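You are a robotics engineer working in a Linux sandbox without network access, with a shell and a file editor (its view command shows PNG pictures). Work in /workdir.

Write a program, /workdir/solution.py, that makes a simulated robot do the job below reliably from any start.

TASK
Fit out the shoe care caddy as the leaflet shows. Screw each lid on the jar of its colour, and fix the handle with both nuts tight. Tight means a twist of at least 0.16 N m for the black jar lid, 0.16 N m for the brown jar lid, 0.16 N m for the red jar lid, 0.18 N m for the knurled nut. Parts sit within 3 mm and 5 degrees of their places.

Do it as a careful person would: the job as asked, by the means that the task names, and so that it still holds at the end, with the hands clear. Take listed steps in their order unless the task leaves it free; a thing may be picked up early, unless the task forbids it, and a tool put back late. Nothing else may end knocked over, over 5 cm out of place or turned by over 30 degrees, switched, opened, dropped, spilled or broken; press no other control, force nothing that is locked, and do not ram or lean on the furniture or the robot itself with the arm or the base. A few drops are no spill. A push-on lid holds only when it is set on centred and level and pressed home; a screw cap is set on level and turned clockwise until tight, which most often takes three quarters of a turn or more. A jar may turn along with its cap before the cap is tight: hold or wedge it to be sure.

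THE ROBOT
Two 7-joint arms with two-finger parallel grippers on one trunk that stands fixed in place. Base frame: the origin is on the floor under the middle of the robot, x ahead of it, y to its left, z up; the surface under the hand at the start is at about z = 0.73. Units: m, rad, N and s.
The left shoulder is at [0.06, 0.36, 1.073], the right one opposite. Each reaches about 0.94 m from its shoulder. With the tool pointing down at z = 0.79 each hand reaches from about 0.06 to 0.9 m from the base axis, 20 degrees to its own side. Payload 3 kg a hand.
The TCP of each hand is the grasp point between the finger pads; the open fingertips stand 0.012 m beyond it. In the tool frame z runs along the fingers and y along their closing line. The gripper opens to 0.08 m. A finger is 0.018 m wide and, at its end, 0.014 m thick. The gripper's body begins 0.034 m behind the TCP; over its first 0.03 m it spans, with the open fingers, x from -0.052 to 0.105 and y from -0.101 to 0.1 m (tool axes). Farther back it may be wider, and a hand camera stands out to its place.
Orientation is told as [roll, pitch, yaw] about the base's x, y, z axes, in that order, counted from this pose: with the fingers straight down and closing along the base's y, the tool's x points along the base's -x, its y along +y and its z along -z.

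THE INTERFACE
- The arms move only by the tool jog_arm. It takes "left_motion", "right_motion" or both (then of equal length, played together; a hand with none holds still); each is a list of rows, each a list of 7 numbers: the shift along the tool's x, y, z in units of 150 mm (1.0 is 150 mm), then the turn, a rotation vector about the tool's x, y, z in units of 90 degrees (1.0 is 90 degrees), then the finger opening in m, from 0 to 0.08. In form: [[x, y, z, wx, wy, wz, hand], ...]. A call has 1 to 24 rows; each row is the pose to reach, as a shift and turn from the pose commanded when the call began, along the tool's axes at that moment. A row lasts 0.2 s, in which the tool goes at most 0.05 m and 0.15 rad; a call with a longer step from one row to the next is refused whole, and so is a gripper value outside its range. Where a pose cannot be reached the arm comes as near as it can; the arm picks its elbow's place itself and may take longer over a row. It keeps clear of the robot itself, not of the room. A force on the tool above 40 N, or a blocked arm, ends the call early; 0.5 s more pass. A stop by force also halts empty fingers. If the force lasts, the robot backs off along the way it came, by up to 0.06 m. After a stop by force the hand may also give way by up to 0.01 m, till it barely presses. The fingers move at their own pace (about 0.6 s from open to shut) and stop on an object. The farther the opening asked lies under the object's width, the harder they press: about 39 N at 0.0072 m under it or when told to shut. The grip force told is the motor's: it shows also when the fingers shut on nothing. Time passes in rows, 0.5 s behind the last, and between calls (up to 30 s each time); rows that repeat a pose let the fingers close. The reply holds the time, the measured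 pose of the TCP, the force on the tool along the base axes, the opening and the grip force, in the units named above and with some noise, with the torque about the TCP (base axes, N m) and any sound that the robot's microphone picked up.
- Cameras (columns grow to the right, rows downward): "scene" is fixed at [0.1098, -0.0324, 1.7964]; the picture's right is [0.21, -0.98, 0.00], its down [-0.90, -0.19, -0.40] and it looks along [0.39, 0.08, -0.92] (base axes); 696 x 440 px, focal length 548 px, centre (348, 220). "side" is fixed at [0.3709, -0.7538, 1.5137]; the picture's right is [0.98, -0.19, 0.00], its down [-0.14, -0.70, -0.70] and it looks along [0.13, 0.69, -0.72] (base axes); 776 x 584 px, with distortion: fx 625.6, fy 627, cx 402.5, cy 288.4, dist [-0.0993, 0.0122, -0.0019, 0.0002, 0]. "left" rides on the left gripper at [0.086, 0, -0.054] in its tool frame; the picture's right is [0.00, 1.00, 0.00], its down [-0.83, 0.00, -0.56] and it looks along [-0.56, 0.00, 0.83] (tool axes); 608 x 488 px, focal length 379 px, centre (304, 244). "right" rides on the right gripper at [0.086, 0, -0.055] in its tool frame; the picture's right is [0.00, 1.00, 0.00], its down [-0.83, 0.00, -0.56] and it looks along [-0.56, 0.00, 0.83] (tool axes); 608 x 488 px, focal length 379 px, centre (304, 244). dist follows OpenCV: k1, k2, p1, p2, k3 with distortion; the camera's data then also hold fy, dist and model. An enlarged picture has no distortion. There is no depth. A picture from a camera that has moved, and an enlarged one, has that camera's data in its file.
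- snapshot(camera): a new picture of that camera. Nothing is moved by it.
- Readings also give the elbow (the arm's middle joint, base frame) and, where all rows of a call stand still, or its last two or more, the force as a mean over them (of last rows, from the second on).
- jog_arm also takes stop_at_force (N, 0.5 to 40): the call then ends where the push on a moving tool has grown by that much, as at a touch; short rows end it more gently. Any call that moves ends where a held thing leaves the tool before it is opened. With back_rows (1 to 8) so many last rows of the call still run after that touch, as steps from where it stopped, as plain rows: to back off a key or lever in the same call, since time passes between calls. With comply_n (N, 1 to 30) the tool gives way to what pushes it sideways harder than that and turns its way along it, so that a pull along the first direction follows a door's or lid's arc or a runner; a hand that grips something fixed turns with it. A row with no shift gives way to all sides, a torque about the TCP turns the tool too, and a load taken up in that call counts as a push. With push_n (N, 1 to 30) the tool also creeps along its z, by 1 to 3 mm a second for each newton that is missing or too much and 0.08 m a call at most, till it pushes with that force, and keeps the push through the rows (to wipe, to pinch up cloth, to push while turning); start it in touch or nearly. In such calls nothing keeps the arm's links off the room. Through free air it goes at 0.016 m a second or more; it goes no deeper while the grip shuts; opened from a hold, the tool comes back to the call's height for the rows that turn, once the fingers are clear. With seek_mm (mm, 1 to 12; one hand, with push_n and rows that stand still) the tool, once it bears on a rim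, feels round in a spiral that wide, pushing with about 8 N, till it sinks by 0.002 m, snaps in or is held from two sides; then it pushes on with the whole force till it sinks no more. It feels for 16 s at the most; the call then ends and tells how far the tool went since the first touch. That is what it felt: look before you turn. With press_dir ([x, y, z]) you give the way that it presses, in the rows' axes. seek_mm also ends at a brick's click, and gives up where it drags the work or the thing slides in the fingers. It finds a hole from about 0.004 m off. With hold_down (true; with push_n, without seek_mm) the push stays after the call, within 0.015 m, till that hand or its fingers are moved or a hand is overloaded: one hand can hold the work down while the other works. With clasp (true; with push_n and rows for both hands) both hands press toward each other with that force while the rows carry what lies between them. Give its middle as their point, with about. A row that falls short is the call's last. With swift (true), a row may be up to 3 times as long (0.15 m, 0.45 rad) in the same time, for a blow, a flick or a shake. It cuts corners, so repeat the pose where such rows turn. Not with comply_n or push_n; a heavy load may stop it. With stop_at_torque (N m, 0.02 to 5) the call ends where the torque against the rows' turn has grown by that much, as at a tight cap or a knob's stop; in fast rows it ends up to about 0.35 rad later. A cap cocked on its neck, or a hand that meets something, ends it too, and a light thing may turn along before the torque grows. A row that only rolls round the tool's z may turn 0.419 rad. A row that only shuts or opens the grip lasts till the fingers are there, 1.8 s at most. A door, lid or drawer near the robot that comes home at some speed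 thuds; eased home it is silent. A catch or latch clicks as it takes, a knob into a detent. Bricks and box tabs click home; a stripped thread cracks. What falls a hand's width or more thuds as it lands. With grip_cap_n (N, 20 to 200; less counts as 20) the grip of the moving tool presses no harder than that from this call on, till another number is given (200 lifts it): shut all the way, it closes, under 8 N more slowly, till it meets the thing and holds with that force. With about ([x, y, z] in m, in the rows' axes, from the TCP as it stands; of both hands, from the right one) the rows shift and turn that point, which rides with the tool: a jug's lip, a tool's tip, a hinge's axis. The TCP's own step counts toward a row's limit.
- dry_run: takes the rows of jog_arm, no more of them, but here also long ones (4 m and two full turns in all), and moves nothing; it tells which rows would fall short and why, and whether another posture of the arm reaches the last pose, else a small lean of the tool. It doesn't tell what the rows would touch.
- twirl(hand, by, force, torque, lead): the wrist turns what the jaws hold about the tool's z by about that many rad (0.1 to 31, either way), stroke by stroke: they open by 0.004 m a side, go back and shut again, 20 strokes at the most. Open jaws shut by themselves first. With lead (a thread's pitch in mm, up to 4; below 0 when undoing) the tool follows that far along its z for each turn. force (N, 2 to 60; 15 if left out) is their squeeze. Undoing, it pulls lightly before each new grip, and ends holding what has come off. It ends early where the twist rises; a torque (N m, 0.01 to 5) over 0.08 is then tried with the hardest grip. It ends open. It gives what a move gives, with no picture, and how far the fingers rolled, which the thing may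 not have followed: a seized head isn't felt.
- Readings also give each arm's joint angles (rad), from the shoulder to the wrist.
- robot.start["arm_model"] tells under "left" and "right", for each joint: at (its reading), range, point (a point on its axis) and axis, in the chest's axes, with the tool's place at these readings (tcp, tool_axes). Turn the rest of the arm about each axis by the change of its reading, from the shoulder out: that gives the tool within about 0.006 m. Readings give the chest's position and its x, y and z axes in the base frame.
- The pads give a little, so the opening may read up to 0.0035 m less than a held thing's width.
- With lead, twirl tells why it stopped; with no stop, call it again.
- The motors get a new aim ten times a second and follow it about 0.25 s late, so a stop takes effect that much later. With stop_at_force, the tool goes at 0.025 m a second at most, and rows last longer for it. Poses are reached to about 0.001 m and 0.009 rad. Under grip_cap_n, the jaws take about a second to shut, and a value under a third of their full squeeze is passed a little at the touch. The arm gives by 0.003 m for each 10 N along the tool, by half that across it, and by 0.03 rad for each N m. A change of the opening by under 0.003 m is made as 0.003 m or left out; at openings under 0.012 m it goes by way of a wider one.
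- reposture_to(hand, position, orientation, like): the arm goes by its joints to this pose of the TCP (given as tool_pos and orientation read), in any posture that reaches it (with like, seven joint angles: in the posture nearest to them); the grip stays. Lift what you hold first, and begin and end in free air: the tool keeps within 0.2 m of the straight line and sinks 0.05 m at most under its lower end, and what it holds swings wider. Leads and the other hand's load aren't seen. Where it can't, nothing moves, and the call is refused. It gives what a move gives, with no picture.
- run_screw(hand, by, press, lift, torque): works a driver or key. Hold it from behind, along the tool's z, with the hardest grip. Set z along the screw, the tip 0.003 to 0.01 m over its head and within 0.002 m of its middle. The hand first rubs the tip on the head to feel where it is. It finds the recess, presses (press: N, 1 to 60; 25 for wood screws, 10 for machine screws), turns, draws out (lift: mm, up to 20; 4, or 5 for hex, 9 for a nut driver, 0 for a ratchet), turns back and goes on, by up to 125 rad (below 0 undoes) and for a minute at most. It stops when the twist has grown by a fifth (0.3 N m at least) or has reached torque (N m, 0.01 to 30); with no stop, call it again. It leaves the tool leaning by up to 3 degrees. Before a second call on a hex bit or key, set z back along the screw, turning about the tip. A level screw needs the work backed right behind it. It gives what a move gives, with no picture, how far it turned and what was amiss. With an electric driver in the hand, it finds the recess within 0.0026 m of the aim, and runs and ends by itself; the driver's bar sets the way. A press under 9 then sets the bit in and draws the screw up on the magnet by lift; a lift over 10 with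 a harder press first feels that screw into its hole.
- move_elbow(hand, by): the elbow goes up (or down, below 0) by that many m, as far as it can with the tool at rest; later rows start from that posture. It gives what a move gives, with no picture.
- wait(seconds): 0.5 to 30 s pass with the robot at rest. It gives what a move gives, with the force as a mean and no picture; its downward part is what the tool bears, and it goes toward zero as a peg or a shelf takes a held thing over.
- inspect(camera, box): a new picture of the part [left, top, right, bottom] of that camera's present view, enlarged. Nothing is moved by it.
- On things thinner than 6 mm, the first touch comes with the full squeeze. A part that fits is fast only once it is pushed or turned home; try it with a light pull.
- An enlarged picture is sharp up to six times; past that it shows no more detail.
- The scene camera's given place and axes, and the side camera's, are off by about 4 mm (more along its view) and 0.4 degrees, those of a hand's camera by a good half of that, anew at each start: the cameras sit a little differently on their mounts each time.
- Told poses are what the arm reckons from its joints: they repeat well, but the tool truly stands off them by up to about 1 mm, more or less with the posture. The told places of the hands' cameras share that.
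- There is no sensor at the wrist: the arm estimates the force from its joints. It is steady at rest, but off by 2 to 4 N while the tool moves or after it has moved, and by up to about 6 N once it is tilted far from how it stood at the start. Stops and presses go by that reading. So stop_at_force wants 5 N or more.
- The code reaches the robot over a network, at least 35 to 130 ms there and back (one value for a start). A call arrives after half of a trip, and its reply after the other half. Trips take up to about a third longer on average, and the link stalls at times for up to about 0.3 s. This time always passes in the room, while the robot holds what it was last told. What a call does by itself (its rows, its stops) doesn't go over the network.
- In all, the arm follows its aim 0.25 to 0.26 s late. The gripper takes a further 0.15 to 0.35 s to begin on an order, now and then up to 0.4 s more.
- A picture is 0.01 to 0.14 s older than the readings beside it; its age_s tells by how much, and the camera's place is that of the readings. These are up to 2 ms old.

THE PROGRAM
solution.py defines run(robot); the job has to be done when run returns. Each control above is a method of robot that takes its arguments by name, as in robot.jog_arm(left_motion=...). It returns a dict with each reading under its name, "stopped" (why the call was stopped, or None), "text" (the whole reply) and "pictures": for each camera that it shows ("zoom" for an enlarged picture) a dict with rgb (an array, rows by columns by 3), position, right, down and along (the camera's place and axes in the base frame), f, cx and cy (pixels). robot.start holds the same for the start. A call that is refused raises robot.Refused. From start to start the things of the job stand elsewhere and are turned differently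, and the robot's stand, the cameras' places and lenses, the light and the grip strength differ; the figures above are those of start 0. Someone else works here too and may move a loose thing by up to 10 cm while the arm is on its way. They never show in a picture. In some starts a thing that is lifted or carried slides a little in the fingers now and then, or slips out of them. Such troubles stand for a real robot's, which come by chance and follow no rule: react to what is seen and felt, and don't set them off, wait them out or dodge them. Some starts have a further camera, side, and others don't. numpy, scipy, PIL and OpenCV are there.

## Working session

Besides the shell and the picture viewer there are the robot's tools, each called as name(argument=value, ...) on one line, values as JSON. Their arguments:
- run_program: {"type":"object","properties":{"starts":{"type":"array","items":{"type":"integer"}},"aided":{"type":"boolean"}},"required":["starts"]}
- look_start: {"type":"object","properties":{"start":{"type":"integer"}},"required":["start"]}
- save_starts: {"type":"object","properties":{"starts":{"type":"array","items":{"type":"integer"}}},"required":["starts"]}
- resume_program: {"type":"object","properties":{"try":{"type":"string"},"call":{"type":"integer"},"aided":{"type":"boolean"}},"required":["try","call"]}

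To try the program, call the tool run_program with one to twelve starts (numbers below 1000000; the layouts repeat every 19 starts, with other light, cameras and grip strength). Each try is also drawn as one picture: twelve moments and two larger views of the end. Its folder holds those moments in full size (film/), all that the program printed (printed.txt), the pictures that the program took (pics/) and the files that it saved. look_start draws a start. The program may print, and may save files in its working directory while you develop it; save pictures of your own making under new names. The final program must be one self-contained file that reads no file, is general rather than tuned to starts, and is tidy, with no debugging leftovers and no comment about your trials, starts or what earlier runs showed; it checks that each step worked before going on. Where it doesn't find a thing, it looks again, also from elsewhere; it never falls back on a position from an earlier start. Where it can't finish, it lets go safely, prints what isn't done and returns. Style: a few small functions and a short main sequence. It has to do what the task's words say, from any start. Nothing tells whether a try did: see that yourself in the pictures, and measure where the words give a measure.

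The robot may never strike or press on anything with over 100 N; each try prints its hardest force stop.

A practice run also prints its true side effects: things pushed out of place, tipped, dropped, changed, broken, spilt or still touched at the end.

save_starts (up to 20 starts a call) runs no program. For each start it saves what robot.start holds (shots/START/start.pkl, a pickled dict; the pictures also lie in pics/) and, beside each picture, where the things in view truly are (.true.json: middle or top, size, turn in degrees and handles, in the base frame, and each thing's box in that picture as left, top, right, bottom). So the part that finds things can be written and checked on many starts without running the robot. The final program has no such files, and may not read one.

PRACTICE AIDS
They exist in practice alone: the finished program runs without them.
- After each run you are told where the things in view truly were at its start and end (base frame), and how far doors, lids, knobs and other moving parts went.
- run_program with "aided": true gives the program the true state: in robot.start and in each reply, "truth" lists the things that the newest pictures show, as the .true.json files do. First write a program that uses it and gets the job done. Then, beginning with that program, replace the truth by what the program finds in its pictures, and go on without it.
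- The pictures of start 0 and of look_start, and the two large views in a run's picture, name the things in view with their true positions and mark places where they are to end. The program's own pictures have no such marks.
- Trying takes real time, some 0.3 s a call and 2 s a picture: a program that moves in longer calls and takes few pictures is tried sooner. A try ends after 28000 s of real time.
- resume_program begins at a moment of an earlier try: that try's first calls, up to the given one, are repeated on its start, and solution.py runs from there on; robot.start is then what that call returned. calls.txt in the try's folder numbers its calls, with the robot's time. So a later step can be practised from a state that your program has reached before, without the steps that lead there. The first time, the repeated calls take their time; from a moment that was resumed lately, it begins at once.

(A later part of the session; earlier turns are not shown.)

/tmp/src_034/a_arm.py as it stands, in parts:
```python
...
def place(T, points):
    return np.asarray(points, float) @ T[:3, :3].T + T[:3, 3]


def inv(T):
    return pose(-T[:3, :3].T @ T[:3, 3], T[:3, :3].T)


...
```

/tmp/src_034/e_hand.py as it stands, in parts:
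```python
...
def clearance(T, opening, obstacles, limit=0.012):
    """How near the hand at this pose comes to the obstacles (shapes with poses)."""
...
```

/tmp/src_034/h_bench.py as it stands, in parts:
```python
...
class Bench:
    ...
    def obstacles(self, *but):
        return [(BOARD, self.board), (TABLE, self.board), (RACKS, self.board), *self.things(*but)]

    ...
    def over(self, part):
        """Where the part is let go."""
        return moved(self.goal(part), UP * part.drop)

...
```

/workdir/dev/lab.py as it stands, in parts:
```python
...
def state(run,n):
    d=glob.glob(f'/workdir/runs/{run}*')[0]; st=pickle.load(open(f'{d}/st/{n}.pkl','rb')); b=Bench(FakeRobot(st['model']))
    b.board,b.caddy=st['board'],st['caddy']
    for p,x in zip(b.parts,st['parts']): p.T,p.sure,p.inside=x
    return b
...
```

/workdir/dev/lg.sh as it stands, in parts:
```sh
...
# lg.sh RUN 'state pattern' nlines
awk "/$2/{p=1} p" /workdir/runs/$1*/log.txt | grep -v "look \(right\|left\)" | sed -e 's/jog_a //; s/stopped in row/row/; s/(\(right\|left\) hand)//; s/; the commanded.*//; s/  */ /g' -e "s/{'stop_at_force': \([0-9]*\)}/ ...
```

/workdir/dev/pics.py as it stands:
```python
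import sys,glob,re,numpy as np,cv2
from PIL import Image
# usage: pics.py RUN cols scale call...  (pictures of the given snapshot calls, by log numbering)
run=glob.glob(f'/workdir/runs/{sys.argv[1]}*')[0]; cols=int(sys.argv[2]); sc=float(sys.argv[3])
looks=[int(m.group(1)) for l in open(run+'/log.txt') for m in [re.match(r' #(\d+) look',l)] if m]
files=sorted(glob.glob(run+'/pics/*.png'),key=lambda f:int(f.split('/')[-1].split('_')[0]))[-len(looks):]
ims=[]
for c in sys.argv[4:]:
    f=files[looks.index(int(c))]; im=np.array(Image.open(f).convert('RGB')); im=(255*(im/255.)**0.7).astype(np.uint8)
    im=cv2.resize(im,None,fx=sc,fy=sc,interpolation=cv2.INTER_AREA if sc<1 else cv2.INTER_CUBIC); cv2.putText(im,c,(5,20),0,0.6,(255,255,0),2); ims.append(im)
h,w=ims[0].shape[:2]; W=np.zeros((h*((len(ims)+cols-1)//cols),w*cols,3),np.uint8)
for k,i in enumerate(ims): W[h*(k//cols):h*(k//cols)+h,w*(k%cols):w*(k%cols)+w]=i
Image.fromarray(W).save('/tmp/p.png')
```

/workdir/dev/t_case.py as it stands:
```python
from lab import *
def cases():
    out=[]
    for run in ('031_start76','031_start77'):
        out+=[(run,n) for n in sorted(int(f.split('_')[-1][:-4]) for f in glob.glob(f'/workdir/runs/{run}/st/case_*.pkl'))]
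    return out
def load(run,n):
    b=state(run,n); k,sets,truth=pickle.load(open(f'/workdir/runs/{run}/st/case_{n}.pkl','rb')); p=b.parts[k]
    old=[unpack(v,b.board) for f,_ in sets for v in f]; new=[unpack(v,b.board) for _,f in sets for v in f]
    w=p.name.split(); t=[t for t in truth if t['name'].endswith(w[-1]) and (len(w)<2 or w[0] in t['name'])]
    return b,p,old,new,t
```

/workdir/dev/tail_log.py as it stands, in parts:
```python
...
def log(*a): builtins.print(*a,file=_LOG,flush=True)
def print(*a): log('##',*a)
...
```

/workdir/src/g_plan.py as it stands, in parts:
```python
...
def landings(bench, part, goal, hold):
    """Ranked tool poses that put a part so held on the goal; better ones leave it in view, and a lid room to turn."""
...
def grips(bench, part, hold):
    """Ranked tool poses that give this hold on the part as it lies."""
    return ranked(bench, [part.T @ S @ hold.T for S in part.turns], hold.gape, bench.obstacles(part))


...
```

View /tmp/p.png

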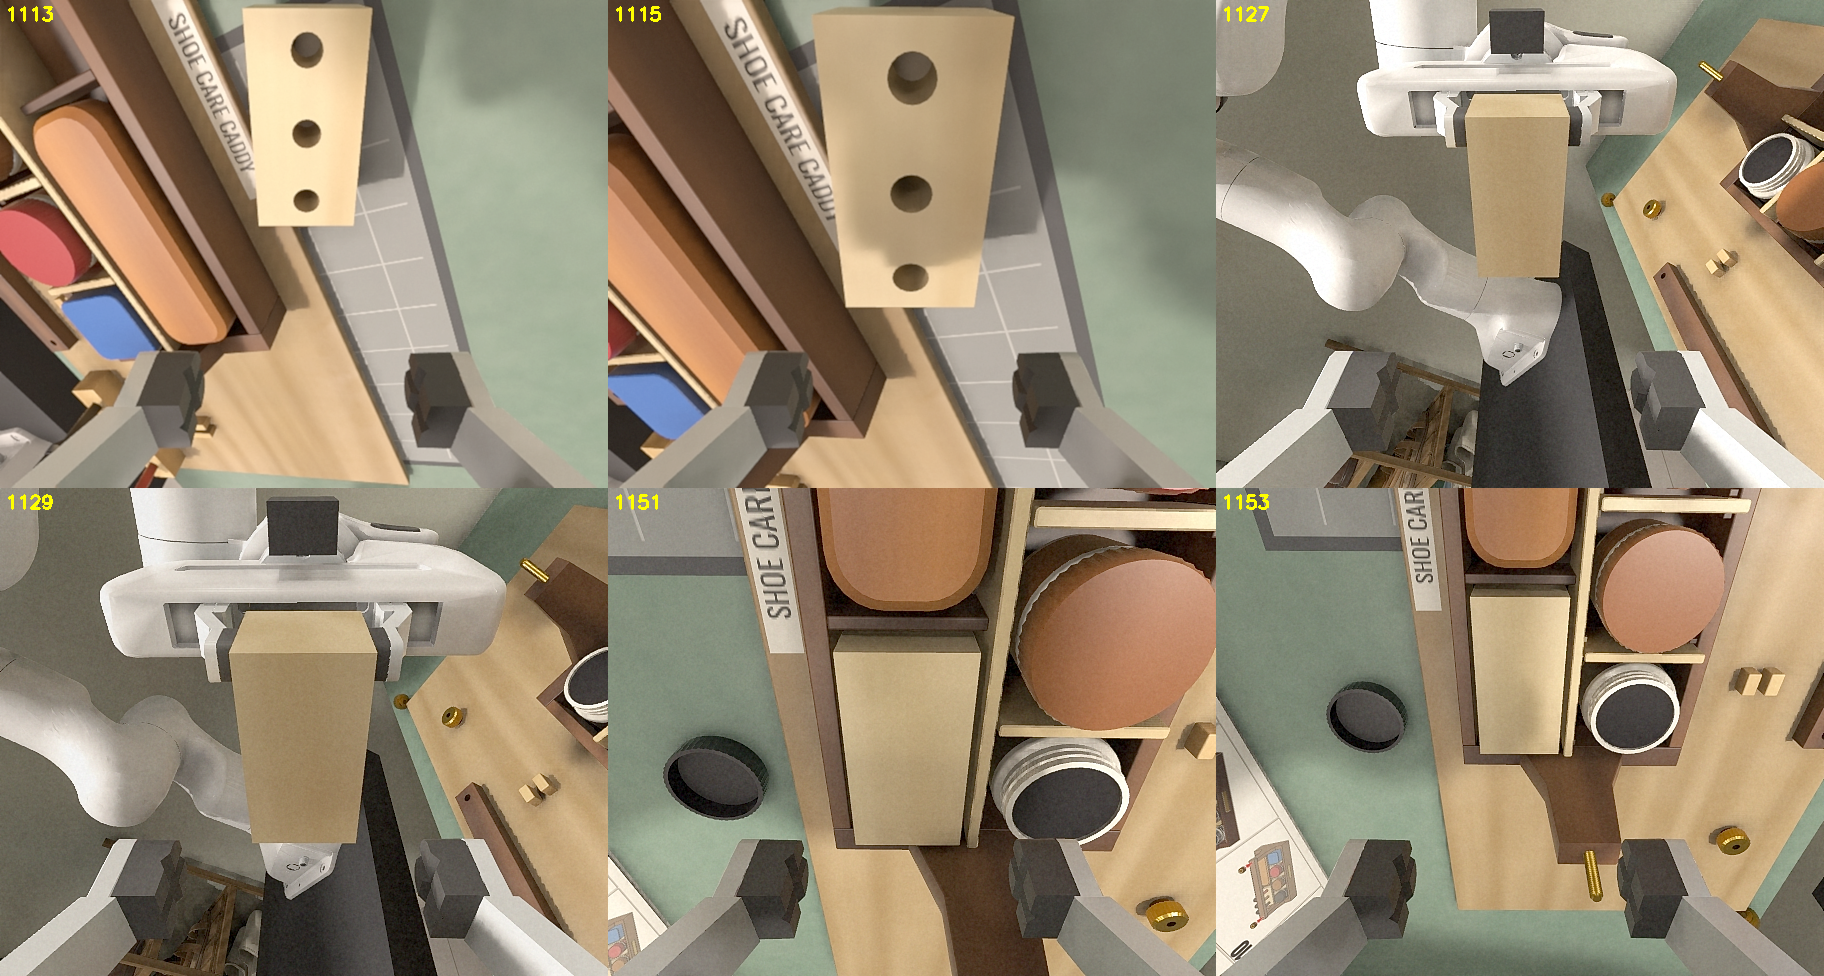

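```bash
cd /workdir; cat dev/lab.py; cat dev/t_spot.py; cat dev/ed.py; sed -n '4568,4665p' runs/034_start78/log.txt | grep -v "look \(right\|left\)" | sed -e 's/jog_a //; s/stopped in row/row/; s/(\(right\|left\) hand)//; s/; the commanded.*//; s/  */ /g' -e "s/{'stop_at_force': \([0-9]*\)}/sf\1/; s/the force on the tool changed.*/TOUCH/" | cut -c1-190
```

```text
import glob, json, pickle, os, sys, time
from PIL import Image
for _f in sorted(glob.glob('/workdir/src/*.py')): exec(compile(open(_f).read(),_f,'exec'))
np.set_printoptions(precision=4,suppress=True,linewidth=170)
def loadpic(path):
    path=path[:-4] if path.endswith('.png') else path
    c=json.load(open(path+'.json')); c['rgb']=np.array(Image.open(path+'.png').convert('RGB')); return c
def survey(s):
    d=glob.glob(f'/workdir/runs/0*_start{s}/survey.pkl')
    if not d: return None
    log=pickle.load(open(d[0],'rb'))
    for l in log: l[2]['rgb']=cv2.imdecode(l[2]['rgb'],1)
    return log
def draw(view,items,scale=1.5,gamma=0.7,color=(0,255,255),others=()):
    im=cv2.resize(view.levels[0],None,fx=scale,fy=scale,interpolation=cv2.INTER_CUBIC); im=(255*(np.clip(im,0,255)/255.)**gamma).astype(np.uint8)
    for shape,T in items:
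        i=shape.contour(place(inv(T),view.T[:3,3])); P=place(T,shape.points[i]); P=P[view.shows(P,others)]
        for u,v in (view.pixels(P)+.5)*scale-.5: cv2.circle(im,(int(u*16),int(v*16)),14,color,-1,cv2.LINE_AA,4)
    return im
def tile(ims,cols,out):
    h=max(i.shape[0] for i in ims); w=max(i.shape[1] for i in ims); W=np.zeros((h*((len(ims)+cols-1)//cols),w*cols,3),np.uint8)
    for k,i in enumerate(ims): W[h*(k//cols):h*(k//cols)+i.shape[0],w*(k%cols):w*(k%cols)+i.shape[1]]=i
    Image.fromarray(W).save(out)
def calibrated(s):
    """views of a survey with corrections, caddy pose, truth"""
    f=f'/workdir/dev/cache_{s}.pkl'; log=survey(s)
    if not log: return None
    if not os.path.exists(f):
        ld=[t for t in log[0][-1] if t['name']=='long divider'][0]['centre']; out={}
        for side in ('right','left'):
            vs=[View(l[2],screens=[(fingers(80),l[3])]) for l in log if l[0]==side and l[1]=='caddy']
            T,sh=fit(CADDY,pose([ld[0]+.127,ld[1],.741]),vs,.003,(.01,.01,.004,.004,.004,.03),mount=(.002,.004)); assert sh>.75
            out[side]=(inv(vs[0].told)@vs[0].T,T)
        pickle.dump(out,open(f,'wb'))
    out=pickle.load(open(f,'rb')); vs=[]
    for l in log:
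        v=View(l[2],out[l[0]][0],[(fingers(80),l[3])]); v.side,v.tag=l[0],l[1]; vs.append(v)
    return vs,out['right'][1],log[0][-1]
def unpack(d,board):
    v=View.__new__(View); v.told,v.T,v.f,v.centre,v.wood=d['told'],d['T'],d['f'],d['centre'],d['wood']
    im=cv2.imdecode(d['jpg'],1).astype(np.float32); v.levels=[im]; v.size=np.array(im.shape[1::-1]); v.former=None
    v.screens=[(fingers(abs(d['op'])),d['fing']),(RACKS,board)]; return v
class FakeRobot:
    def __init__(s,model):
        s.start=pickle.load(open('/workdir/shots/0/start.pkl','rb')); s.start['arm_model']=model
def state(run,n):
    d=glob.glob(f'/workdir/runs/{run}*')[0]; st=pickle.load(open(f'{d}/st/{n}.pkl','rb')); b=Bench(FakeRobot(st['model']))
    b.board,b.caddy=st['board'],st['caddy']
    for p,x in zip(b.parts,st['parts']): p.T,p.sure,p.inside=x
    return b
def viewsets(run,board):
    d=glob.glob(f'/workdir/runs/{run}*')[0]; out={}
    for f in sorted(glob.glob(d+'/st/views_*.pkl'),key=lambda f:int(f.split('_')[-1][:-4])):
        at,vs=pickle.load(open(f,'rb')); out[int(f.split('_')[-1][:-4])]=(at,[unpack(v,board) for v in vs])
    return out
from t_case import *
Bench.goal=lambda self,part: self.caddy@part.spot
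C=cases()
for i in map(int,sys.argv[1:]):
    b,p,old,new,t=load(*C[i]); t0=time.time()
    for v,o in zip(new,old): v.former=o
    b.track(new,p); st=b.strayed(p,new); s,T=b.spot(p,new,p.T,1.0,*st)
    e=min([(np.linalg.norm(place(T,p.shape.middle)-x['centre']),x['tilt']) for x in t]+[(.999,-1)])
    print(i,p.name,f'{time.time()-t0:.0f}s score {s:.2f} err {e[0]*1000:.0f} tilt {np.degrees(tilt(T)):.0f}/{e[1]}',[q.name for q in st],flush=True)
def sub(p,a,b,n=1):
    p='/workdir/src/'+p; s=open(p).read(); assert a in s,(p,a); open(p,'w').write(s.replace(a,b) if n==0 else s.replace(a,b,n))
def between(p,a,b,new):
    p='/workdir/src/'+p; s=open(p).read(); i=s.index(a); j=s.index(b,i) if b else len(s); open(p,'w').write(s[:i]+new+s[j:])
STATE 3281 handle
== handle right stand cost=2.3 hold=1.49 w=0.026 take [-183. 60. 14. 2. 2. 1571.] put False 5s
## stand right 0.026
 #3282 r t=7451 [ 628.5 -304.9 1049.3] [-0.01 0.1 2.4 ] F [0 1 0] op=34.0 
 #3283 repos r t=7454 [335.3 101.4 970.2] [0. 0. 1.57] F [-1 2 0] op=34.0 
 #3284 r t=7456 [335.8 101.7 875. ] [0. 0. 1.58] F [0 0 1] op=34.0 
 #3286 r t=7457 [334.9 100.3 816.1] [ 0. -0.01 1.57] F [-1 3 1] op=34.0 
 fit HANDLE n=2 r=6 share=0.91 [-1.2 -0.5 -0. -0.4 0. 0.2]
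 fit HANDLE n=2 r=6 share=0.91 [-1.2 -0.2 0.2 -3.6 0.9 0.3]
 #3288 r t=7461 [333.6 101. 755.3] [-0. 0. 1.58] F [-1 3 2] op=34.0 sf8 
 #3289 r t=7463 [333.6 100.9 755.4] [-0. 0. 1.58] F [0 4 2] op=25.3 
 fit HANDLE n=1 r=2 share=0.91 [-0. 0.6 0.5 -0.2 -0.9 -1.8]
 fit HANDLE n=1 r=6 share=0.92 [ 1.1 0.7 1. -0.8 -4.4 -1.2]
 arch z [58. 58. 58. 58. 58. 58. 58.]
 #3291 r t=7469 [332. 100.7 814.2] [-0. 0. 1.58] F [-1 2 -1] op=25.3 
 #3292 r t=7470 [330.9 100.7 814.9] [-0. 0. 1.58] F [-1 2 -1] op=25.3 
 #3294 r t=7472 [329.4 101.6 799.2] [ 0. -0.01 1.56] F [-1 2 0] op=25.3 
 fit HANDLE n=1 r=2 share=0.94 [ 0. -0.1 0.1 0. 0.1 -1.2]
 fit HANDLE n=1 r=6 share=0.96 [ 0.7 -0.1 0.1 0. 0.5 -1.4]
 #3296 r t=7475 [329.8 101.7 755.5] [0. 0. 1.58] F [-1 2 1] op=25.3 sf10 
 #3297 r t=7477 [329.7 101.6 755.4] [0. 0. 1.58] F [-1 2 0] op=32.3 
 #3298 r t=7478 [330.4 101. 805. ] [0. 0. 1.58] F [-1 2 0] op=32.3 
 #3300 r t=7480 [329.8 102.1 876.5] [0. 0. 1.58] F [-2 3 0] op=32.3 
 fit HANDLE n=2 r=6 share=0.95 [ 0.2 -0.2 -0. -1. -0. -1.1]
 fit HANDLE n=2 r=6 share=0.95 [ 0.2 0.3 0.2 -5.1 -3. -1.1]
== handle right stand cost=2.3 hold=1.49 w=0.026 take [-188. 60. 14. -1. 1. 1574.] put False 6s
## stand right 0.026
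 #3302 r t=7487 [330. 102.3 970.2] [0. 0. 1.58] F [-1 3 -1] op=32.3 
 #3303 repos r t=7488 [330.2 102.1 970.1] [0. 0. 1.58] F [-2 3 -2] op=32.3 
 #3304 r t=7490 [330.5 101.3 875.4] [-0. -0. 1.58] F [0 3 0] op=32.3 
 #3306 r t=7491 [329.5 100.9 815.5] [ 0. -0. 1.58] F [1 1 0] op=32.3 
 fit HANDLE n=2 r=6 share=0.93 [-0. 0. -0. -1. -0. 0.4]
 fit HANDLE n=2 r=6 share=0.93 [-0. 1.2 0.3 -9.1 -0.1 0.5]
 #3308 r t=7494 [330. 100.8 755.5] [-0. 0. 1.57] F [-1 4 2] op=32.3 sf8 
 #3309 r t=7496 [329.9 100.9 755.6] [-0. 0. 1.57] F [1 3 1] op=25.3 
 fit HANDLE n=1 r=2 share=0.93 [-0. 0.2 0.5 -0. -0.7 1.5]
 fit HANDLE n=1 r=6 share=0.93 [ 0.7 0.2 0.6 -0.1 0.4 1.7]
 arch z [58. 58. 58. 58. 58. 58. 58.]
 #3311 r t=7502 [329.6 101.3 814.8] [-0. 0. 1.57] F [-1 3 0] op=25.3 
 #3312 r t=7504 [329.7 101.3 814.8] [-0. 0. 1.57] F [-1 3 0] op=25.3 
 #3314 r t=7505 [330.7 100.8 799.8] [0. 0. 1.56] F [-1 1 1] op=25.3 
 fit HANDLE n=1 r=2 share=0.94 [ 0. 0. 0.1 -0. 0.3 0.2]
 fit HANDLE n=1 r=6 share=0.94 [ 0.5 -0. 0.1 0. 1.2 0.2]
 #3316 r t=7508 [329.8 101.4 755.4] [-0. 0. 1.57] F [-1 2 0] op=25.3 sf10 
 #3317 r t=7510 [329.8 101.4 755.3] [-0. 0. 1.57] F [-2 2 1] op=32.3 
 #3318 r t=7512 [329.3 100.9 805.4] [-0. 0. 1.57] F [-1 1 0] op=32.3 
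 #3320 r t=7513 [330.2 101.4 876. ] [-0. 0. 1.57] F [-2 1 0] op=32.3 
 fit HANDLE n=2 r=6 share=0.86 [-0. 1. -0. 0.2 0.1 0.7]
 fit HANDLE n=2 r=6 share=0.86 [-0.3 0.8 1. -6.2 5.1 -0.7]
== handle left stand cost=2.3 hold=1.49 w=0.026 take [ -188. 61. 13. 0. 0. -1568.] put False 5s
## stand left 0.026
 #3322 r t=7520 [330.5 101.3 970.4] [-0. -0. 1.57] F [-2 3 0] op=79.9 
 #3323 repos r t=7524 [ 329.9 -660.3 1120. ] [ 0. -0. -0.] F [0 3 0] op=79.9 
 #3324 r t=7525 [ 329.9 -659.4 1121. ] [-0.01 0. 0.01] F [0 2 0] op=79.9 
 #3325 l t=7527 [ 420.5 340.9 1249.7] [ 0. 0. -0.] F [ 0 1 -1] op=33.7 
 #3326 repos l t=7529 [329. 103.2 970.2] [ 0. 0. -1.57] F [1 1 0] op=33.7 
 #3327 l t=7530 [330.9 101.7 874.6] [-0. -0.01 -1.56] F [ 0 0 -1] op=33.7 
 #3329 l t=7532 [329.8 102.9 813.6] [ 0. 0. -1.57] F [ 1 1 -1] op=33.7 
 fit HANDLE n=2 r=6 share=0.89 [ 0.3 -2. 0.1 0.4 0. -1.2]
 fit HANDLE n=2 r=6 share=0.92 [ 0. 1.5 1.6 -0.8 18.5 -0.3]
 #3331 l t=7535 [329.4 99.5 755.1] [ 0. 0. -1.57] F [ 1 1 -1] op=33.7 sf8 
 #3332 l t=7537 [329.6 99.6 755.1] [-0. 0. -1.57] F [ 1 0 -1] op=25.3 
 fit HANDLE n=1 r=2 share=0.81 [ 0. -0.5 -0.5 0.1 1.1 -1.3]
 fit HANDLE n=1 r=6 share=0.76 [ 2.8 0.6 -5.2 0.8 -36.3 -10.6]
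 arch z [58. 58. 58. 58. 58. 58. 58.]
 #3334 l t=7543 [330.1 100.9 813.1] [ 0. 0. -1.28] F [ 0 0 -2] op=25.3 
 #3335 l t=7544 [330.1 101.2 813.1] [ 0. -0. -1.57] F [ 1 0 -2] op=25.3 
 #3337 l t=7546 [329. 100.4 797.8] [ 0. -0. -1.57] F [ 1 0 -1] op=25.3 
 fit HANDLE n=1 r=2 share=0.83 [ 0. 0.1 -0.5 -0. -2.9 -1.1]
 fit HANDLE n=1 r=6 share=0.93 [ 3.1 0.1 -0.9 0.1 -7.4 -1.3]
 #3339 l t=7549 [330.3 97.9 755.2] [ 0. 0. -1.57] F [ 1 0 -2] op=25.3 sf10 row 10 : the force on the tool passed its limit at 40 N (the readings are from after the
 #3340 l t=7551 [330.4 98. 755.2] [ 0. 0. -1.57] F [ 2 -1 0] op=32.9 
 #3341 l t=7552 [330.2 97.8 805.1] [ 0. 0. -1.57] F [ 0 0 -2] op=32.9 
 #3343 l t=7554 [330.4 97.9 875.4] [ 0. 0. -1.57] F [ 0 1 -2] op=32.9 
 fit HANDLE n=2 r=6 share=0.92 [-0.3 -0.7 -0.1 1. 0. -0.3]
 fit HANDLE n=2 r=6 share=0.93 [-0.4 -1.3 -0.3 3. 13.6 -0.2]
== handle right stand cost=2.3 hold=1.49 w=0.026 take [-188. 60. 15. 1. -1. 1575.] put False 6s
```

```bash
cd /workdir/dev; export PYTHONPATH=.:$PYTHONPATH OMP_NUM_THREADS=1; cat > /tmp/t1.py <<'E'
from lab import *
for run,n in (('034_start78',3281),):
    b=state(run,n); p=b.parts[16]
    for q in b.parts: print(q.name,q.T is not None and (place(inv(b.board)@q.T,q.shape.middle)*1000).round(),q.sure,q.inside)
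    for hold in p.holds:
        takes=grips(b,p,hold); puts=landings(b,p,b.over(p),hold); print(hold.cost,len(takes),len(puts))
    for S in p.turns:
        T=b.over(p)@S@p.holds[0].T
        print([(round(clearance(T,.032,[o])*1000,1)) for o in b.obstacles(p)])
        T=p.T@S@p.holds[0].T
        print('  take',[(round(clearance(T,.04,[o])*1000,1)) for o in b.obstacles(p)])
E
python3 /tmp/t1.py; grep -n "^##\|^STATE\|^==" ../runs/034_start96/log.txt | cut -c1-170 | sed -n '/STATE.*sponge/,$p'
```

```text
long divider [ 5. -1. 30.] True True
short divider [-25.  69.  31.] True True
short divider [-27.  -1.  30.] True True
short divider [-27. -70.  30.] True True
black jar [-26. 103.  34.] True True
brown jar [-27.  35.  33.] True True
red jar [-27. -34.  33.] True True
black lid [-27. 104.  60.] False False
brown lid [-27.  35.  54.] True True
red lid [-27. -34.  54.] True True
sponge [ -28. -105.   32.] True True
brush [ 38. -53.  31.] True True
dauber block [36. 82. 31.] True True
black dauber [-129.    2.   51.] False False
brown dauber [-152.  -10.   10.] True False
red dauber [-127.  -53.   48.] False False
handle [-183.   -0.    7.] True False
nut [-156.  263.    8.] True False
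nut [-218.  402.    1.] False False
0.0 0 2
0.4 0 2
0.4 0 2
0.8 0 2
0.8 0 2
[12.0, 12.0, 12.0, 12.0, 12.0, 12.0, 12.0, 12.0, 12.0, 12.0, 12.0, 12.0, 12.0, 12.0, 12.0, 12.0, 12.0, 12.0, 12.0, 12.0, 12.0, 12.0]
  take [np.float64(1.7), 12.0, 12.0, 12.0, 12.0, 12.0, 12.0, 12.0, 12.0, 12.0, 12.0, 12.0, 12.0, 12.0, 12.0, 12.0, 12.0, np.float64(-26.6), np.float64(-6.6), 12.0, 12.0, 12.0]
[12.0, 12.0, 12.0, 12.0, 12.0, 12.0, 12.0, 12.0, 12.0, 12.0, 12.0, 12.0, 12.0, 12.0, 12.0, 12.0, 12.0, 12.0, 12.0, 12.0, 12.0, 12.0]
  take [np.float64(1.7), 12.0, 12.0, 12.0, 12.0, 12.0, 12.0, 12.0, 12.0, 12.0, 12.0, 12.0, 12.0, 12.0, 12.0, 12.0, 12.0, np.float64(-26.6), np.float64(-6.6), 12.0, 12.0, 12.0]
[np.float64(-5.5), np.float64(-24.5), 12.0, np.float64(-24.9), np.float64(-24.7), np.float64(-3.9), np.float64(-25.0), 12.0, np.float64(-10.2), np.float64(-20.2), np.float64(-21.4), np.float64(-9.3), np.float64(-18.4), np.float64(-19.8), 12.0, np.float64(-24.2), np.float64(-5.4), 12.0, 12.0, 12.0, 12.0, 12.0]
  take [np.float64(-4.8), np.float64(-23.4), 12.0, 12.0, 12.0, 12.0, 12.0, 12.0, 12.0, 12.0, 12.0, 12.0, 12.0, 12.0, 12.0, 12.0, 12.0, 12.0, np.float64(-6.2), 12.0, 12.0, 12.0]
[np.float64(-5.5), np.float64(-24.5), 12.0, np.float64(-24.9), np.float64(-24.7), 12.0, np.float64(-25.0), np.float64(-4.2), 12.0, np.float64(-20.2), np.float64(-21.4), 12.0, np.float64(-18.4), np.float64(-19.8), np.float64(-11.3), np.float64(-24.2), np.float64(-11.1), 12.0, 12.0, 12.0, 12.0, 12.0]
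  take [np.float64(-4.8), np.float64(-23.4), 12.0, 12.0, 12.0, 12.0, 12.0, 12.0, 12.0, 12.0, 12.0, 12.0, 12.0, 12.0, 12.0, 12.0, 12.0, 12.0, np.float64(-6.2), 12.0, 12.0, 12.0]
1292:STATE 878 sponge
1315:## found [136.  -6.  18.] z[ 0.3 -0.1  1. ] err 0
1316:== sponge right insert cost=3.0 hold=0.40 w=0.056 take [ 142.   -8.   45.   11.   78. -432.] put [  -29.  -104.    67.  -160.  -159. -1565.] 1s
1334:## DROP sponge at [ 99. -29.  87.]
1411:## found [319. -72.  17.] z[-1.  -0.2 -0. ] err 2
1412:== sponge right stand cost=4.3 hold=1.00 w=0.056 take [ 327.  -68.   19.   48. -550.  194.] put False 2s
1413:## stand right 0.056
1423:## the fingers met something on their way to the sponge
1500:## found [319. -72.  17.] z[-1.  -0.2 -0. ] err 1
1501:== sponge right stand cost=4.7 hold=1.43 w=0.056 take [ 307.  -72.   26.   50. -549.  198.] put False 3s
1502:## stand right 0.056
1533:== sponge left insert cost=2.7 hold=0.40 w=0.056 take [-126.  243.   50.  299.   -9. 3119.] put [  -30.  -104.    67.  -159.  -160. -1566.] 2s
1572:## nudge [-0.3 -4.2  0.5] [-0.2  0.1 -0.3]
1596:## sponge: 1.3 mm and 0.6 degrees off its place
1597:STATE 1115 brush
1598:== brush right insert cost=2.6 hold=0.24 w=0.048 take [  -6. -349.   47.    1.    0.    7.] put [  35.  -65.   65.   -1.    2. 1570.] 1s
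1617:## DROP brush at [ 55. -62.  87.]
1694:## found [ 39. -54.  49.] z[-0.6  0.   0.8] err 1
1695:== brush None lay cost=inf 3s
1696:## lay None None
1713:== brush None lay cost=inf 3s
1714:## lay None None
1715:## no hand can take the brush as it lies
1789:## found [ 37. -49.  49.] z[ 0.7 -0.  -0.7] err 4
1790:== brush None lay cost=inf 3s
1791:## lay None None
1808:== brush None lay cost=inf 3s
1809:## lay None None
1810:## SKIP brush no route
1813:STATE 1287 dauber block
1814:== dauber block right insert cost=2.7 hold=0.24 w=0.048 take [  -9. -254.   48.   -2.   -1. 1579.] put [  36.   73.   65.   -2.    3. 1570.] 1s
1832:## DROP dauber block at [  64. -200.  101.]
1857:## found [  31. -235.   21.] z[0. 0. 1.] err 1
1858:== dauber block right insert cost=2.7 hold=0.24 w=0.048 take [  32. -247.   48.   -0.    2. 1512.] put [  35.   72.   64.   -1.    2. 1572.] 1s
1894:## dauber block: 1.4 mm and 0.1 degrees off its place
1895:STATE 1343 black dauber
1896:== black dauber right insert cost=1.7 hold=0.00 w=0.022 take [-179. -225.   86.  -13.  -14. 1576.] put [  36.  119.  102.    0.   -0. 2094.] 1s
1915:## DROP black dauber at [ 28. 101. 114.]
2178:## SKIP black dauber the black dauber is not to be seen
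2181:STATE 1580 brown dauber
2182:== brown dauber right insert cost=2.2 hold=0.00 w=0.022 take [-179. -278.   84.    1.  -37. -930.] put [  33.   86.  102.    3.   -0. 2096.] 2s
2201:## DROP brown dauber at [ 47.  80. 113.]
2227:## found [-4. 61. 64.] z[-1.   0.2  0.1] err 1
2228:== brown dauber right pass cost=6.0 hold=1.43 w=0.012 take [  22.   55.   70.   98.  401. -176.] put False 28s
2229:## pass right 0.012
2296:## brown dauber: 0.9 mm and 0.0 degrees off its place
2297:STATE 1659 red dauber
2298:== red dauber right insert cost=1.7 hold=0.00 w=0.022 take [-178. -334.   84.    2.    0. 1209.] put [  36.   50.  102.   -2.   -1. 1832.] 1s
2319:## DROP red dauber at [  84. -182.  105.]
2343:## found [ 120. -157.    4.] z[ 0.8  0.6 -0.1] err 2
2344:== red dauber right pass cost=5.9 hold=1.25 w=0.012 take [ 128. -153.   11.  114.  127.  646.] put False 24s
2345:## pass right 0.012
2412:## red dauber: 0.7 mm and 0.0 degrees off its place
2460:STATE 1758 brown lid
2461:== brown lid right insert cost=5.5 hold=0.00 w=0.055 take [-33.  29.  66.  -0.  -0. 866.] put [-29.  34.  69.  -1.   2. 800.] 1s
2518:## brown lid: 0.4 mm and 0.0 degrees off its place
2519:STATE 1795 brush
2592:## found [ 30. -48.  31.] z[-1. -0.  0.] err 2
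2593:== brush None lay cost=inf 2s
2594:## lay None None
2595:## SKIP brush no route
2598:STATE 1859 black dauber
2843:## SKIP black dauber the black dauber is not to be seen
2846:STATE 2070 handle
2847:== handle right insert cost=1.7 hold=0.00 w=0.026 take [-182.   -1.   15.   -0.   -0. 1572.] put [  -0.   -1.  131.    0.    1. 1571.] 0s
2865:## DROP handle at [-140.    8.   66.]
2890:## found [-153.   10.    8.] z[0. 0. 1.] err 2
2891:== handle left stand cost=3.6 hold=2.09 w=0.026 take [ -153.    74.    20.   196.   210. -1550.] put False 3s
2892:## stand left 0.026
2925:== handle left insert cost=1.8 hold=0.00 w=0.026 take [ -187.    -2.    29.   -91.   -94. -1549.] put [    2.     0.   131.    -1.    -1. -1571.] 0s
2934:## the handle is not where it should be
2961:## found [-188.   25.    7.] z[0. 0. 1.] err 25
2962:== handle left insert cost=1.7 hold=0.00 w=0.026 take [ -188.    23.    14.    -3.    -2. -1558.] put [    2.     1.   130.    -0.    -3. -1571.] 0s
3001:## the handle is not where it should be
3026:## found [ 29. -43.  63.] z[ 0.1 -0.   1. ] err 1
3027:== handle left insert cost=1.8 hold=0.00 w=0.026 take [  30.  -42.   70.  -46.  118. -774.] put [    2.    -0.   131.    -3.    -3. -1571.] 0s
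3066:## handle: 0.4 mm and 0.4 degrees off its place
3067:STATE 2227 nut
3068:== nut left stand cost=3.1 hold=1.25 w=0.025 take [-234.  256.    7.  125. -282.  -59.] put False 29s
3069:## stand left 0.025
3099:## the nut is not where it should be
3124:## found [-183.  168.    8.] z[ 0. -0.  1.] err 9999
3125:== nut right insert cost=1.6 hold=0.00 w=0.025 take [-184.  167.   16.   10.    1. 2597.] put [   2.  143.  156.   -3.    5. 2357.] 2s
3147:## DROP nut at [ -6. 147. 170.]
3174:## found [-60. 174.   8.] z[0. 0. 1.] err 9999
3175:== nut right insert cost=4.0 hold=0.00 w=0.025 take [ -61.  174.   17.    2.   12. 1896.] put [   2.  142.  156.   -3.    3. 2357.] 1s
3254:## nut: 0.7 mm and 0.0 degrees off its place
3255:STATE 2348 nut
3256:== nut left stand cost=2.9 hold=1.00 w=0.025 take [-231.  374.    5.   63.  195.   17.] put False 26s
3257:## stand left 0.025
3290:== nut right insert cost=1.6 hold=0.00 w=0.025 take [-187.  168.   17.   -1.  -47. -500.] put [    3.  -144.   157.    -3.    -2. -1310.] 2s
3311:## DROP nut at [-25. -38. 153.]
3335:## found [-24. -39.  68.] z[0. 0. 1.] err 9999
3336:== nut left stand cost=2.9 hold=1.85 w=0.025 take [ -34.  -38.   82.  -10. -261.  -60.] put False 25s
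3337:## stand left 0.025
3370:== nut right insert cost=1.6 hold=0.00 w=0.025 take [-125.   -1.   17.   -8.   14. -490.] put [    1.  -144.   156.    -3.    -0. -1311.] 1s
3449:## nut: 0.8 mm and 0.0 degrees off its place
```

```bash
cd /workdir; cat > dev/ln.sh <<'E'
#!/bin/bash
# ln.sh RUN 'a,bp;c,dp' width
sed -n "$2" /workdir/runs/$1*/log.txt | grep -v "look \(right\|left\)" | sed -e 's/jog_a //; s/stopped in row/row/; s/(\(right\|left\) hand)//; s/; the commanded.*//; s/  */ /g' -e "s/{'stop_at_force': \([0-9]*\)}/sf\1/; s/the force on the tool changed.*/TOUCH/" | cut -c1-${3:-170}
E
chmod +x dev/ln.sh; dev/ln.sh 034_start96 '2891,3002p'
```

```text
== handle left stand cost=3.6 hold=2.09 w=0.026 take [ -153. 74. 20. 196. 210. -1550.] put False 3s
## stand left 0.026
 #2103 r t=4514 [441.2 -67.6 970.9] [-0. 0.1 2.4] F [ 0 -1 -1] op=79.6 
 #2104 repos r t=4517 [ 329.8 -660.2 1120.5] [0. 0. 0.] F [ 1 -2 1] op=79.6 
 #2105 r t=4518 [ 329. -660.2 1120.2] [-0. 0. 0.] F [ 1 -1 1] op=79.6 
 #2106 l t=4520 [ 419.1 339.8 1248.8] [ 0. -0. -0.] F [-4 1 -2] op=34.3 
 #2107 repos l t=4522 [414.2 -17.7 969.6] [-0. 0.26 -1.56] F [-2 0 -1] op=34.3 
 #2108 l t=4523 [414.2 -16.5 877.8] [-0.01 0.26 -1.56] F [-1 -1 -2] op=34.3 
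 #2110 l t=4525 [414.2 -1.7 819.5] [-0.01 0.26 -1.56] F [-2 0 -1] op=34.3 
 fit HANDLE n=2 r=6 share=0.89 [-0.7 -1.9 -0.1 -0.5 -0.1 -1.9]
 fit HANDLE n=2 r=6 share=0.91 [ -0.3 -1.6 -1.3 -2.8 -30.7 -2.2]
 #2112 l t=4528 [413.2 12.3 762.4] [-0. 0.26 -1.56] F [ 0 -2 -1] op=34.3 sf8 
 #2113 l t=4530 [413.2 12.2 762.3] [-0. 0.26 -1.57] F [ 0 0 -1] op=25.2 
 fit HANDLE n=1 r=2 share=0.86 [ 0.4 -0.2 0.5 1.2 -2.8 -3.8]
 fit HANDLE n=1 r=6 share=0.91 [ 0.4 -0.2 1. 2.4 -4. -3.9]
 arch z [58. 58. 58. 58. 58. 58. 58.]
 #2115 l t=4536 [430.2 4.6 829.3] [ 0. 0.17 -1.56] F [ 0 2 -2] op=25.2 
 #2116 l t=4537 [378.1 3.1 830.3] [ 0. 0.16 -1.56] F [-1 1 -3] op=25.2 
 #2118 l t=4539 [378.2 4.1 813.9] [ 0. 0.14 -1.57] F [-2 0 -3] op=25.2 
 fit HANDLE n=1 r=2 share=0.94 [ 0. -0. 0.3 0. -1. -0.2]
 fit HANDLE n=1 r=6 share=0.95 [-0. -0. 0.6 0.1 0.4 -0.1]
 #2120 l t=4542 [378.7 4.1 770.1] [ 0. 0.15 -1.57] F [-1 -1 -3] op=25.2 sf10 
 #2121 l t=4543 [378.7 4.2 769.9] [ 0. 0.15 -1.57] F [-1 -1 -2] op=33.2 
 #2122 l t=4545 [378.4 -3.3 819.4] [ 0. 0.15 -1.57] F [-2 0 -2] op=33.2 
 #2124 l t=4546 [378.5 -13.1 888.7] [ 0. 0.15 -1.57] F [ 0 1 -1] op=33.2 
 fit HANDLE n=2 r=6 share=0.64 [ 0.7 -1.8 -0.1 -0.9 -0.1 3. ]
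 fit HANDLE n=2 r=6 share=0.69 [ 0.8 -1.5 -1.8 -15. -9.5 4.8]
== handle left insert cost=1.8 hold=0.00 w=0.026 take [ -187. -2. 29. -91. -94. -1549.] put [ 2. 0. 131. -1. -1. -1571.] 0s
 #2126 l t=4548 [379.1 -13.1 969.4] [ 0. 0.15 -1.57] F [-1 -1 -2] op=40.2 
 #2127 repos l t=4549 [379.2 -48.9 969.9] [-0. -0.12 -1.55] F [-2 2 0] op=40.2 
 #2128 l t=4551 [380.3 -48.5 890.3] [ 0. -0.12 -1.55] F [-1 1 0] op=40.2 
 #2130 l t=4552 [379.3 -54.3 829.8] [ 0. -0.12 -1.55] F [-1 0 0] op=40.2 
 fit HANDLE n=2 r=6 share=0.49 [-0. -4.3 0. -0.6 -0. -0.5]
 fit HANDLE n=2 r=6 share=0.55 [ -0.5 -3.5 -6.1 -49.8 -5.3 4.8]
## the handle is not where it should be
 #2132 r t=4554 [ 329.3 -660.4 1120. ] [-0. 0. 0.] F [ 0 -1 1] op=79.6 
 #2133 l t=4555 [379.4 -54.4 830. ] [ 0. -0.12 -1.55] F [-1 0 0] op=40.2 
 #2134 l t=4557 [379.4 -54.4 830. ] [ 0. -0.12 -1.55] F [-1 0 0] op=48.2 
 #2135 l t=4560 [379.2 -48. 889.6] [ 0. -0.12 -1.55] F [-1 1 0] op=48.2 sf15 
 #2136 l t=4561 [379.1 -47.7 969.1] [ 0. -0.12 -1.55] F [-2 2 -1] op=80.0 
 #2137 repos l t=4563 [ 419.6 340.2 1250.1] [-0. -0.01 -0. ] F [-2 0 -1] op=80.0 
 #2138 l t=4564 [ 419.1 340.6 1249.4] [0. 0. 0.] F [-2 1 -2] op=80.0 
 #2139 repos r t=4568 [361.8 -30.2 969.9] [ 0. -0. -1.1] F [0 0 0] op=79.6 
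 #2140 r t=4569 [361. -29.1 950.7] [-0.01 0. -1.1 ] F [ 0 0 -1] op=79.6 
 #2142 repos r t=4572 [434.6 -64. 969.8] [-0. 0.5 -0. ] F [-1 -1 -2] op=79.6 
 #2143 r t=4573 [433.4 -63.9 950.4] [0.01 0.5 0. ] F [-1 0 -2] op=79.6 
 #2145 repos r t=4575 [341.2 -64.2 970. ] [0. 0. 0.] F [0 0 1] op=79.6 
 #2146 r t=4576 [341. -64.4 949.5] [ 0. -0.01 0. ] F [ 1 -1 0] op=79.6 
 #2148 repos r t=4579 [365.1 -99.7 970.3] [0. 0. 1.2] F [ 1 0 -1] op=79.6 
 #2149 r t=4580 [ 366.2 -100.2 949.7] [-0. -0. 1.2] F [ 0 -1 0] op=79.6 
 #2151 repos r t=4582 [393.5 -77.4 970.3] [-0. 0.1 2.4] F [ 0 -1 1] op=79.6 
 #2152 r t=4583 [394.4 -77.2 950.1] [0.01 0.1 2.4 ] F [ 0 -1 -1] op=79.6 
 fit CADDY n=5 r=2 share=0.88 [ 0.2 0.3 -0.3 -0.3 -1.9 -0.5]
 locate handle 0.96 [-187. -0. 7.] [0. 0. 1.] 1s
 spot handle guess [-187. -1.] reach 0.22 but [] -> 0.79 [-188. 25. 7.] [-0. 0. 1.] 12s
 truth [('caddy handle', [-187.0, -0.0, 6.0])]
## found [-188. 25. 7.] z[0. 0. 1.] err 25
== handle left insert cost=1.7 hold=0.00 w=0.026 take [ -188. 23. 14. -3. -2. -1558.] put [ 2. 1. 130. -0. -3. -1571.] 0s
 #2154 r t=4597 [394.3 -77.4 969.9] [0.01 0.1 2.4 ] F [0 0 0] op=79.6 
 #2155 repos r t=4600 [ 329.6 -660.2 1120.4] [ 0. 0. -0.] F [ 0 -1 1] op=79.6 
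 #2156 r t=4601 [ 329.9 -660.3 1119.7] [-0.01 0. -0. ] F [ 1 -1 1] op=79.6 
 #2157 l t=4603 [ 419.1 340.6 1249.4] [-0. 0.01 0. ] F [-2 1 -1] op=40.0 
 #2158 repos l t=4605 [378.6 -38.1 970.1] [ 0. -0. -1.56] F [-2 1 -1] op=40.0 
 #2159 l t=4606 [379.8 -35.6 875. ] [-0. 0. -1.56] F [-2 1 -1] op=40.0 
 #2161 l t=4608 [378.9 -35.8 815.1] [ 0. 0. -1.56] F [-2 0 -1] op=40.0 
 fit HANDLE n=2 r=6 share=0.83 [-1. 0.8 -0.1 0.9 -0. -1.6]
 fit HANDLE n=2 r=6 share=0.85 [ -0.6 -11.6 1.6 -25.2 -3.2 1.6]
 #2163 l t=4611 [379.2 -36.5 755.3] [ 0. 0. -1.56] F [-2 0 -2] op=40.0 sf8 
 #2164 l t=4613 [379.2 -36.6 755.4] [ 0. 0. -1.56] F [-1 -1 -2] op=25.3 
 fit HANDLE n=1 r=2 share=0.92 [-0. 0.2 -0. -0. -2.3 -2.6]
 fit HANDLE n=1 r=6 share=0.93 [ 0.7 0.3 -0.2 -0.4 -7.3 -3.5]
 arch z [ 58. 58. 58. 72. 87. 154. 162.]
 #2166 l t=4619 [541. -64.5 910.1] [ 0. -0. -1.56] F [-2 1 -2] op=25.3 
 #2167 l t=4621 [568.3 -60.8 918.1] [ 0.01 0. -1.57] F [-2 0 -1] op=25.3 
 #2169 l t=4622 [569.3 -59.9 918.3] [-0. -0. -1.57] F [-2 1 -1] op=25.3 
 fit HANDLE n=1 r=2 share=0.91 [-0. 0.1 0. -0. -1.3 -1.3]
 fit HANDLE n=1 r=6 share=0.91 [ 0.9 0.1 -0. -0.2 -2.8 -1.7]
 fit CADDY n=2 r=2 share=0.76 [-1.4 -0.3 0.5 -1.7 -0.1 1.1]
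 #2171 l t=4623 [567.3 -60.4 918.9] [-0. -0. -1.57] F [-2 1 -2] op=25.3 
 #2172 l t=4624 [568.4 -60.4 910.8] [ 0.01 0. -1.56] F [-2 0 -2] op=25.3 
 #2173 l t=4625 [567.5 -60.3 910.5] [-0. -0. -1.57] F [-2 1 -2] op=25.3 
 #2174 l t=4626 [567.5 -60.4 910.5] [-0. -0. -1.57] F [-2 1 -2] op=25.3 
 #2175 l t=4628 [567.4 -60.5 873.3] [ 0.01 -0.01 -1.57] F [-2 1 2] op=25.4 sf10 
 #2176 l t=4630 [567.8 -60.9 872.8] [ 0.01 -0. -1.57] F [-2 1 -1] op=33.4 
 #2177 l t=4632 [567.2 -60.5 922.8] [ 0.01 -0. -1.57] F [ 0 1 -2] op=33.4 
 #2179 l t=4633 [566.8 -60.6 992.9] [ 0.01 -0. -1.57] F [-1 0 -1] op=33.4 
 fit CADDY n=2 r=2 share=0.73 [-0. -2.8 0.1 -0.7 1.3 -0.1]
 fit HANDLE n=2 r=6 share=0.30 [ 2.8 -0.5 0. -0.1 -0. -23.4]
 fit HANDLE n=2 r=6 share=0.33 [ 2.5 1.3 4.4 -1.1 2.1 -14.7]
## the handle is not where it should be
 #2181 r t=4635 [ 329.8 -660.3 1119.7] [-0.01 0. -0. ] F [ 0 -2 0] op=79.6 
```

```bash
cd /workdir; dev/ln.sh 034_start96 '1412,1423p;1695,1713p;1790,1808p' 200; grep -n "look" runs/034_start96/log.txt | awk -F'[:# ]+' '($1>1400&&$1<1424)||($1>1680&&$1<1712)' | head -30
```

```text
== sponge right stand cost=4.3 hold=1.00 w=0.056 take [ 327. -68. 19. 48. -550. 194.] put False 2s
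## stand right 0.056
 #975 r t=1974 [ 642.4 -145.8 971. ] [-0.01 0.1 2.4 ] F [ 1 -2 0] op=63.6 
 #976 repos r t=1978 [ 831.8 -140.2 969.7] [-0.01 -0.55 0.2 ] F [ 0 -1 0] op=63.6 
 #977 r t=1980 [ 830.9 -142.3 863.6] [-0.01 -0.55 0.2 ] F [-1 -2 0] op=63.6 
 #979 r t=1981 [ 846.5 -139.4 836.9] [-0.01 -0.54 0.2 ] F [ 0 -1 0] op=63.6 row 3 : the force on the tool passed its limit at 40 N (the readings are from after the
 fit SPONGE n=2 r=6 share=0.74 [-0.3 -0.7 -0.3 0.3 0.6 16.3]
 fit SPONGE n=2 r=6 share=0.76 [ 0.2 -0.6 -0.9 1.4 8.2 17.3]
 #981 r t=1985 [ 883.5 -133. 776.2] [ 0. -0.55 0.22] F [ 1 -2 1] op=63.6 sf8 row 3 : TOUCH
## the fingers met something on their way to the sponge
== brush None lay cost=inf 3s
## lay None None
 #1195 r t=2430 [ 618.9 -127.7 970.2] [0. 0.09 2.39] F [0 0 0] op=0.0 
 #1196 repos r t=2432 [ 605.5 -114.8 969.9] [-0. 0. 2.1] F [1 0 0] op=0.0 
 #1197 r t=2433 [ 606.6 -116.2 894.6] [ 0. -0.01 2.09] F [ 0 -1 -1] op=0.0 
 #1198 r t=2436 [ 606.5 -115.3 839.4] [0. 0. 2.09] F [-1 -1 1] op=0.0 sf8 
 #1199 r t=2438 [ 606.6 -114.9 835. ] [0. 0. 2.09] F [-1 0 4] op=0.0 
 #1200 r t=2439 [ 606.8 -114.7 834.9] [-0. 0. 2.09] F [-3 -1 8] op=0.0 
 #1201 r t=2440 [ 606.9 -114.6 834.9] [0. 0. 2.09] F [-2 -1 6] op=0.0 
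 #1202 r t=2441 [ 606.9 -103.4 834.2] [0. 0. 2.09] F [ 1 -4 5] op=0.0 {'push_n': 8} 
 #1203 r t=2442 [ 606.7 -103.6 844.2] [0. 0. 2.09] F [ 1 -1 0] op=0.0 
 #1204 r t=2443 [ 606.6 -103.1 853.8] [0. 0. 2.09] F [ 0 0 -1] op=59.6 
 #1205 r t=2444 [ 607.1 -103.4 904.1] [0. 0. 2.09] F [ 0 0 -1] op=59.6 
 #1207 r t=2446 [ 607.1 -102.4 973.4] [0.01 0. 2.09] F [ 0 0 -1] op=59.6 
 fit BRUSH n=2 r=6 share=0.63 [-1.8 -6.3 -0. 0.4 0.6 2.1]
 fit BRUSH n=2 r=6 share=0.61 [ -0.6 -6.5 2.6 -18. -7.4 12. ]
== brush None lay cost=inf 3s
== brush None lay cost=inf 3s
## lay None None
 #1272 r t=2616 [ 618.1 -121.7 970.7] [0. 0.1 2.4] F [1 0 0] op=0.0 
 #1273 repos r t=2617 [ 603.9 -109.5 970.2] [0. 0. 2.09] F [ 0 -2 -2] op=0.0 
 #1274 r t=2619 [ 605.2 -109.6 894.2] [-0.01 -0. 2.1 ] F [ 1 -1 -1] op=0.0 
 #1275 r t=2622 [ 604.4 -109.2 839.7] [-0. 0. 2.09] F [ 0 -1 -1] op=0.0 sf8 
 #1276 r t=2623 [ 604.4 -109.5 834.3] [-0. 0. 2.09] F [0 0 2] op=0.0 
 #1277 r t=2624 [ 604.4 -109.4 834.1] [-0. 0. 2.09] F [-1 -1 4] op=0.0 
 #1278 r t=2625 [ 604.4 -109.4 834.1] [-0. 0. 2.09] F [-1 -1 4] op=0.0 
 #1279 r t=2626 [ 607. -108.8 834. ] [-0. 0. 2.09] F [0 0 0] op=8.0 {'push_n': 8} row 2 : the force on the tool passed its limit at 40 N (the readings are from after the
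 #1280 r t=2627 [ 606.8 -108.9 844. ] [-0. 0. 2.09] F [ 1 -1 -2] op=0.0 
 #1281 r t=2629 [ 606.4 -108.8 854. ] [-0. 0. 2.09] F [ 0 0 -1] op=59.6 
 #1282 r t=2630 [ 606.3 -108.8 904.3] [-0. 0. 2.09] F [ 1 -1 0] op=59.6 
 #1284 r t=2632 [ 606.3 -109.4 973.8] [-0. 0. 2.09] F [ 0 -2 0] op=59.6 
 fit BRUSH n=2 r=6 share=0.33 [ 1.7 0.3 -0. -0. -0. 0.5]
 fit BRUSH n=2 r=6 share=0.63 [ 1.8 -6. -2.5 24.7 152.3 0.3]
== brush None lay cost=inf 3s
1403: #971 look right
1406: #974 look right
1417: #978 look right
1419: #980 look right
1683: #1188 look right
1686: #1191 look right
1689: #1194 look right
1708: #1206 look right
1710: #1208 look right
```

```bash
cd /workdir; python3 dev/pics.py 034_start96 3 1 974 978 980 1188 1191 1194
```

```text
(no output)
```

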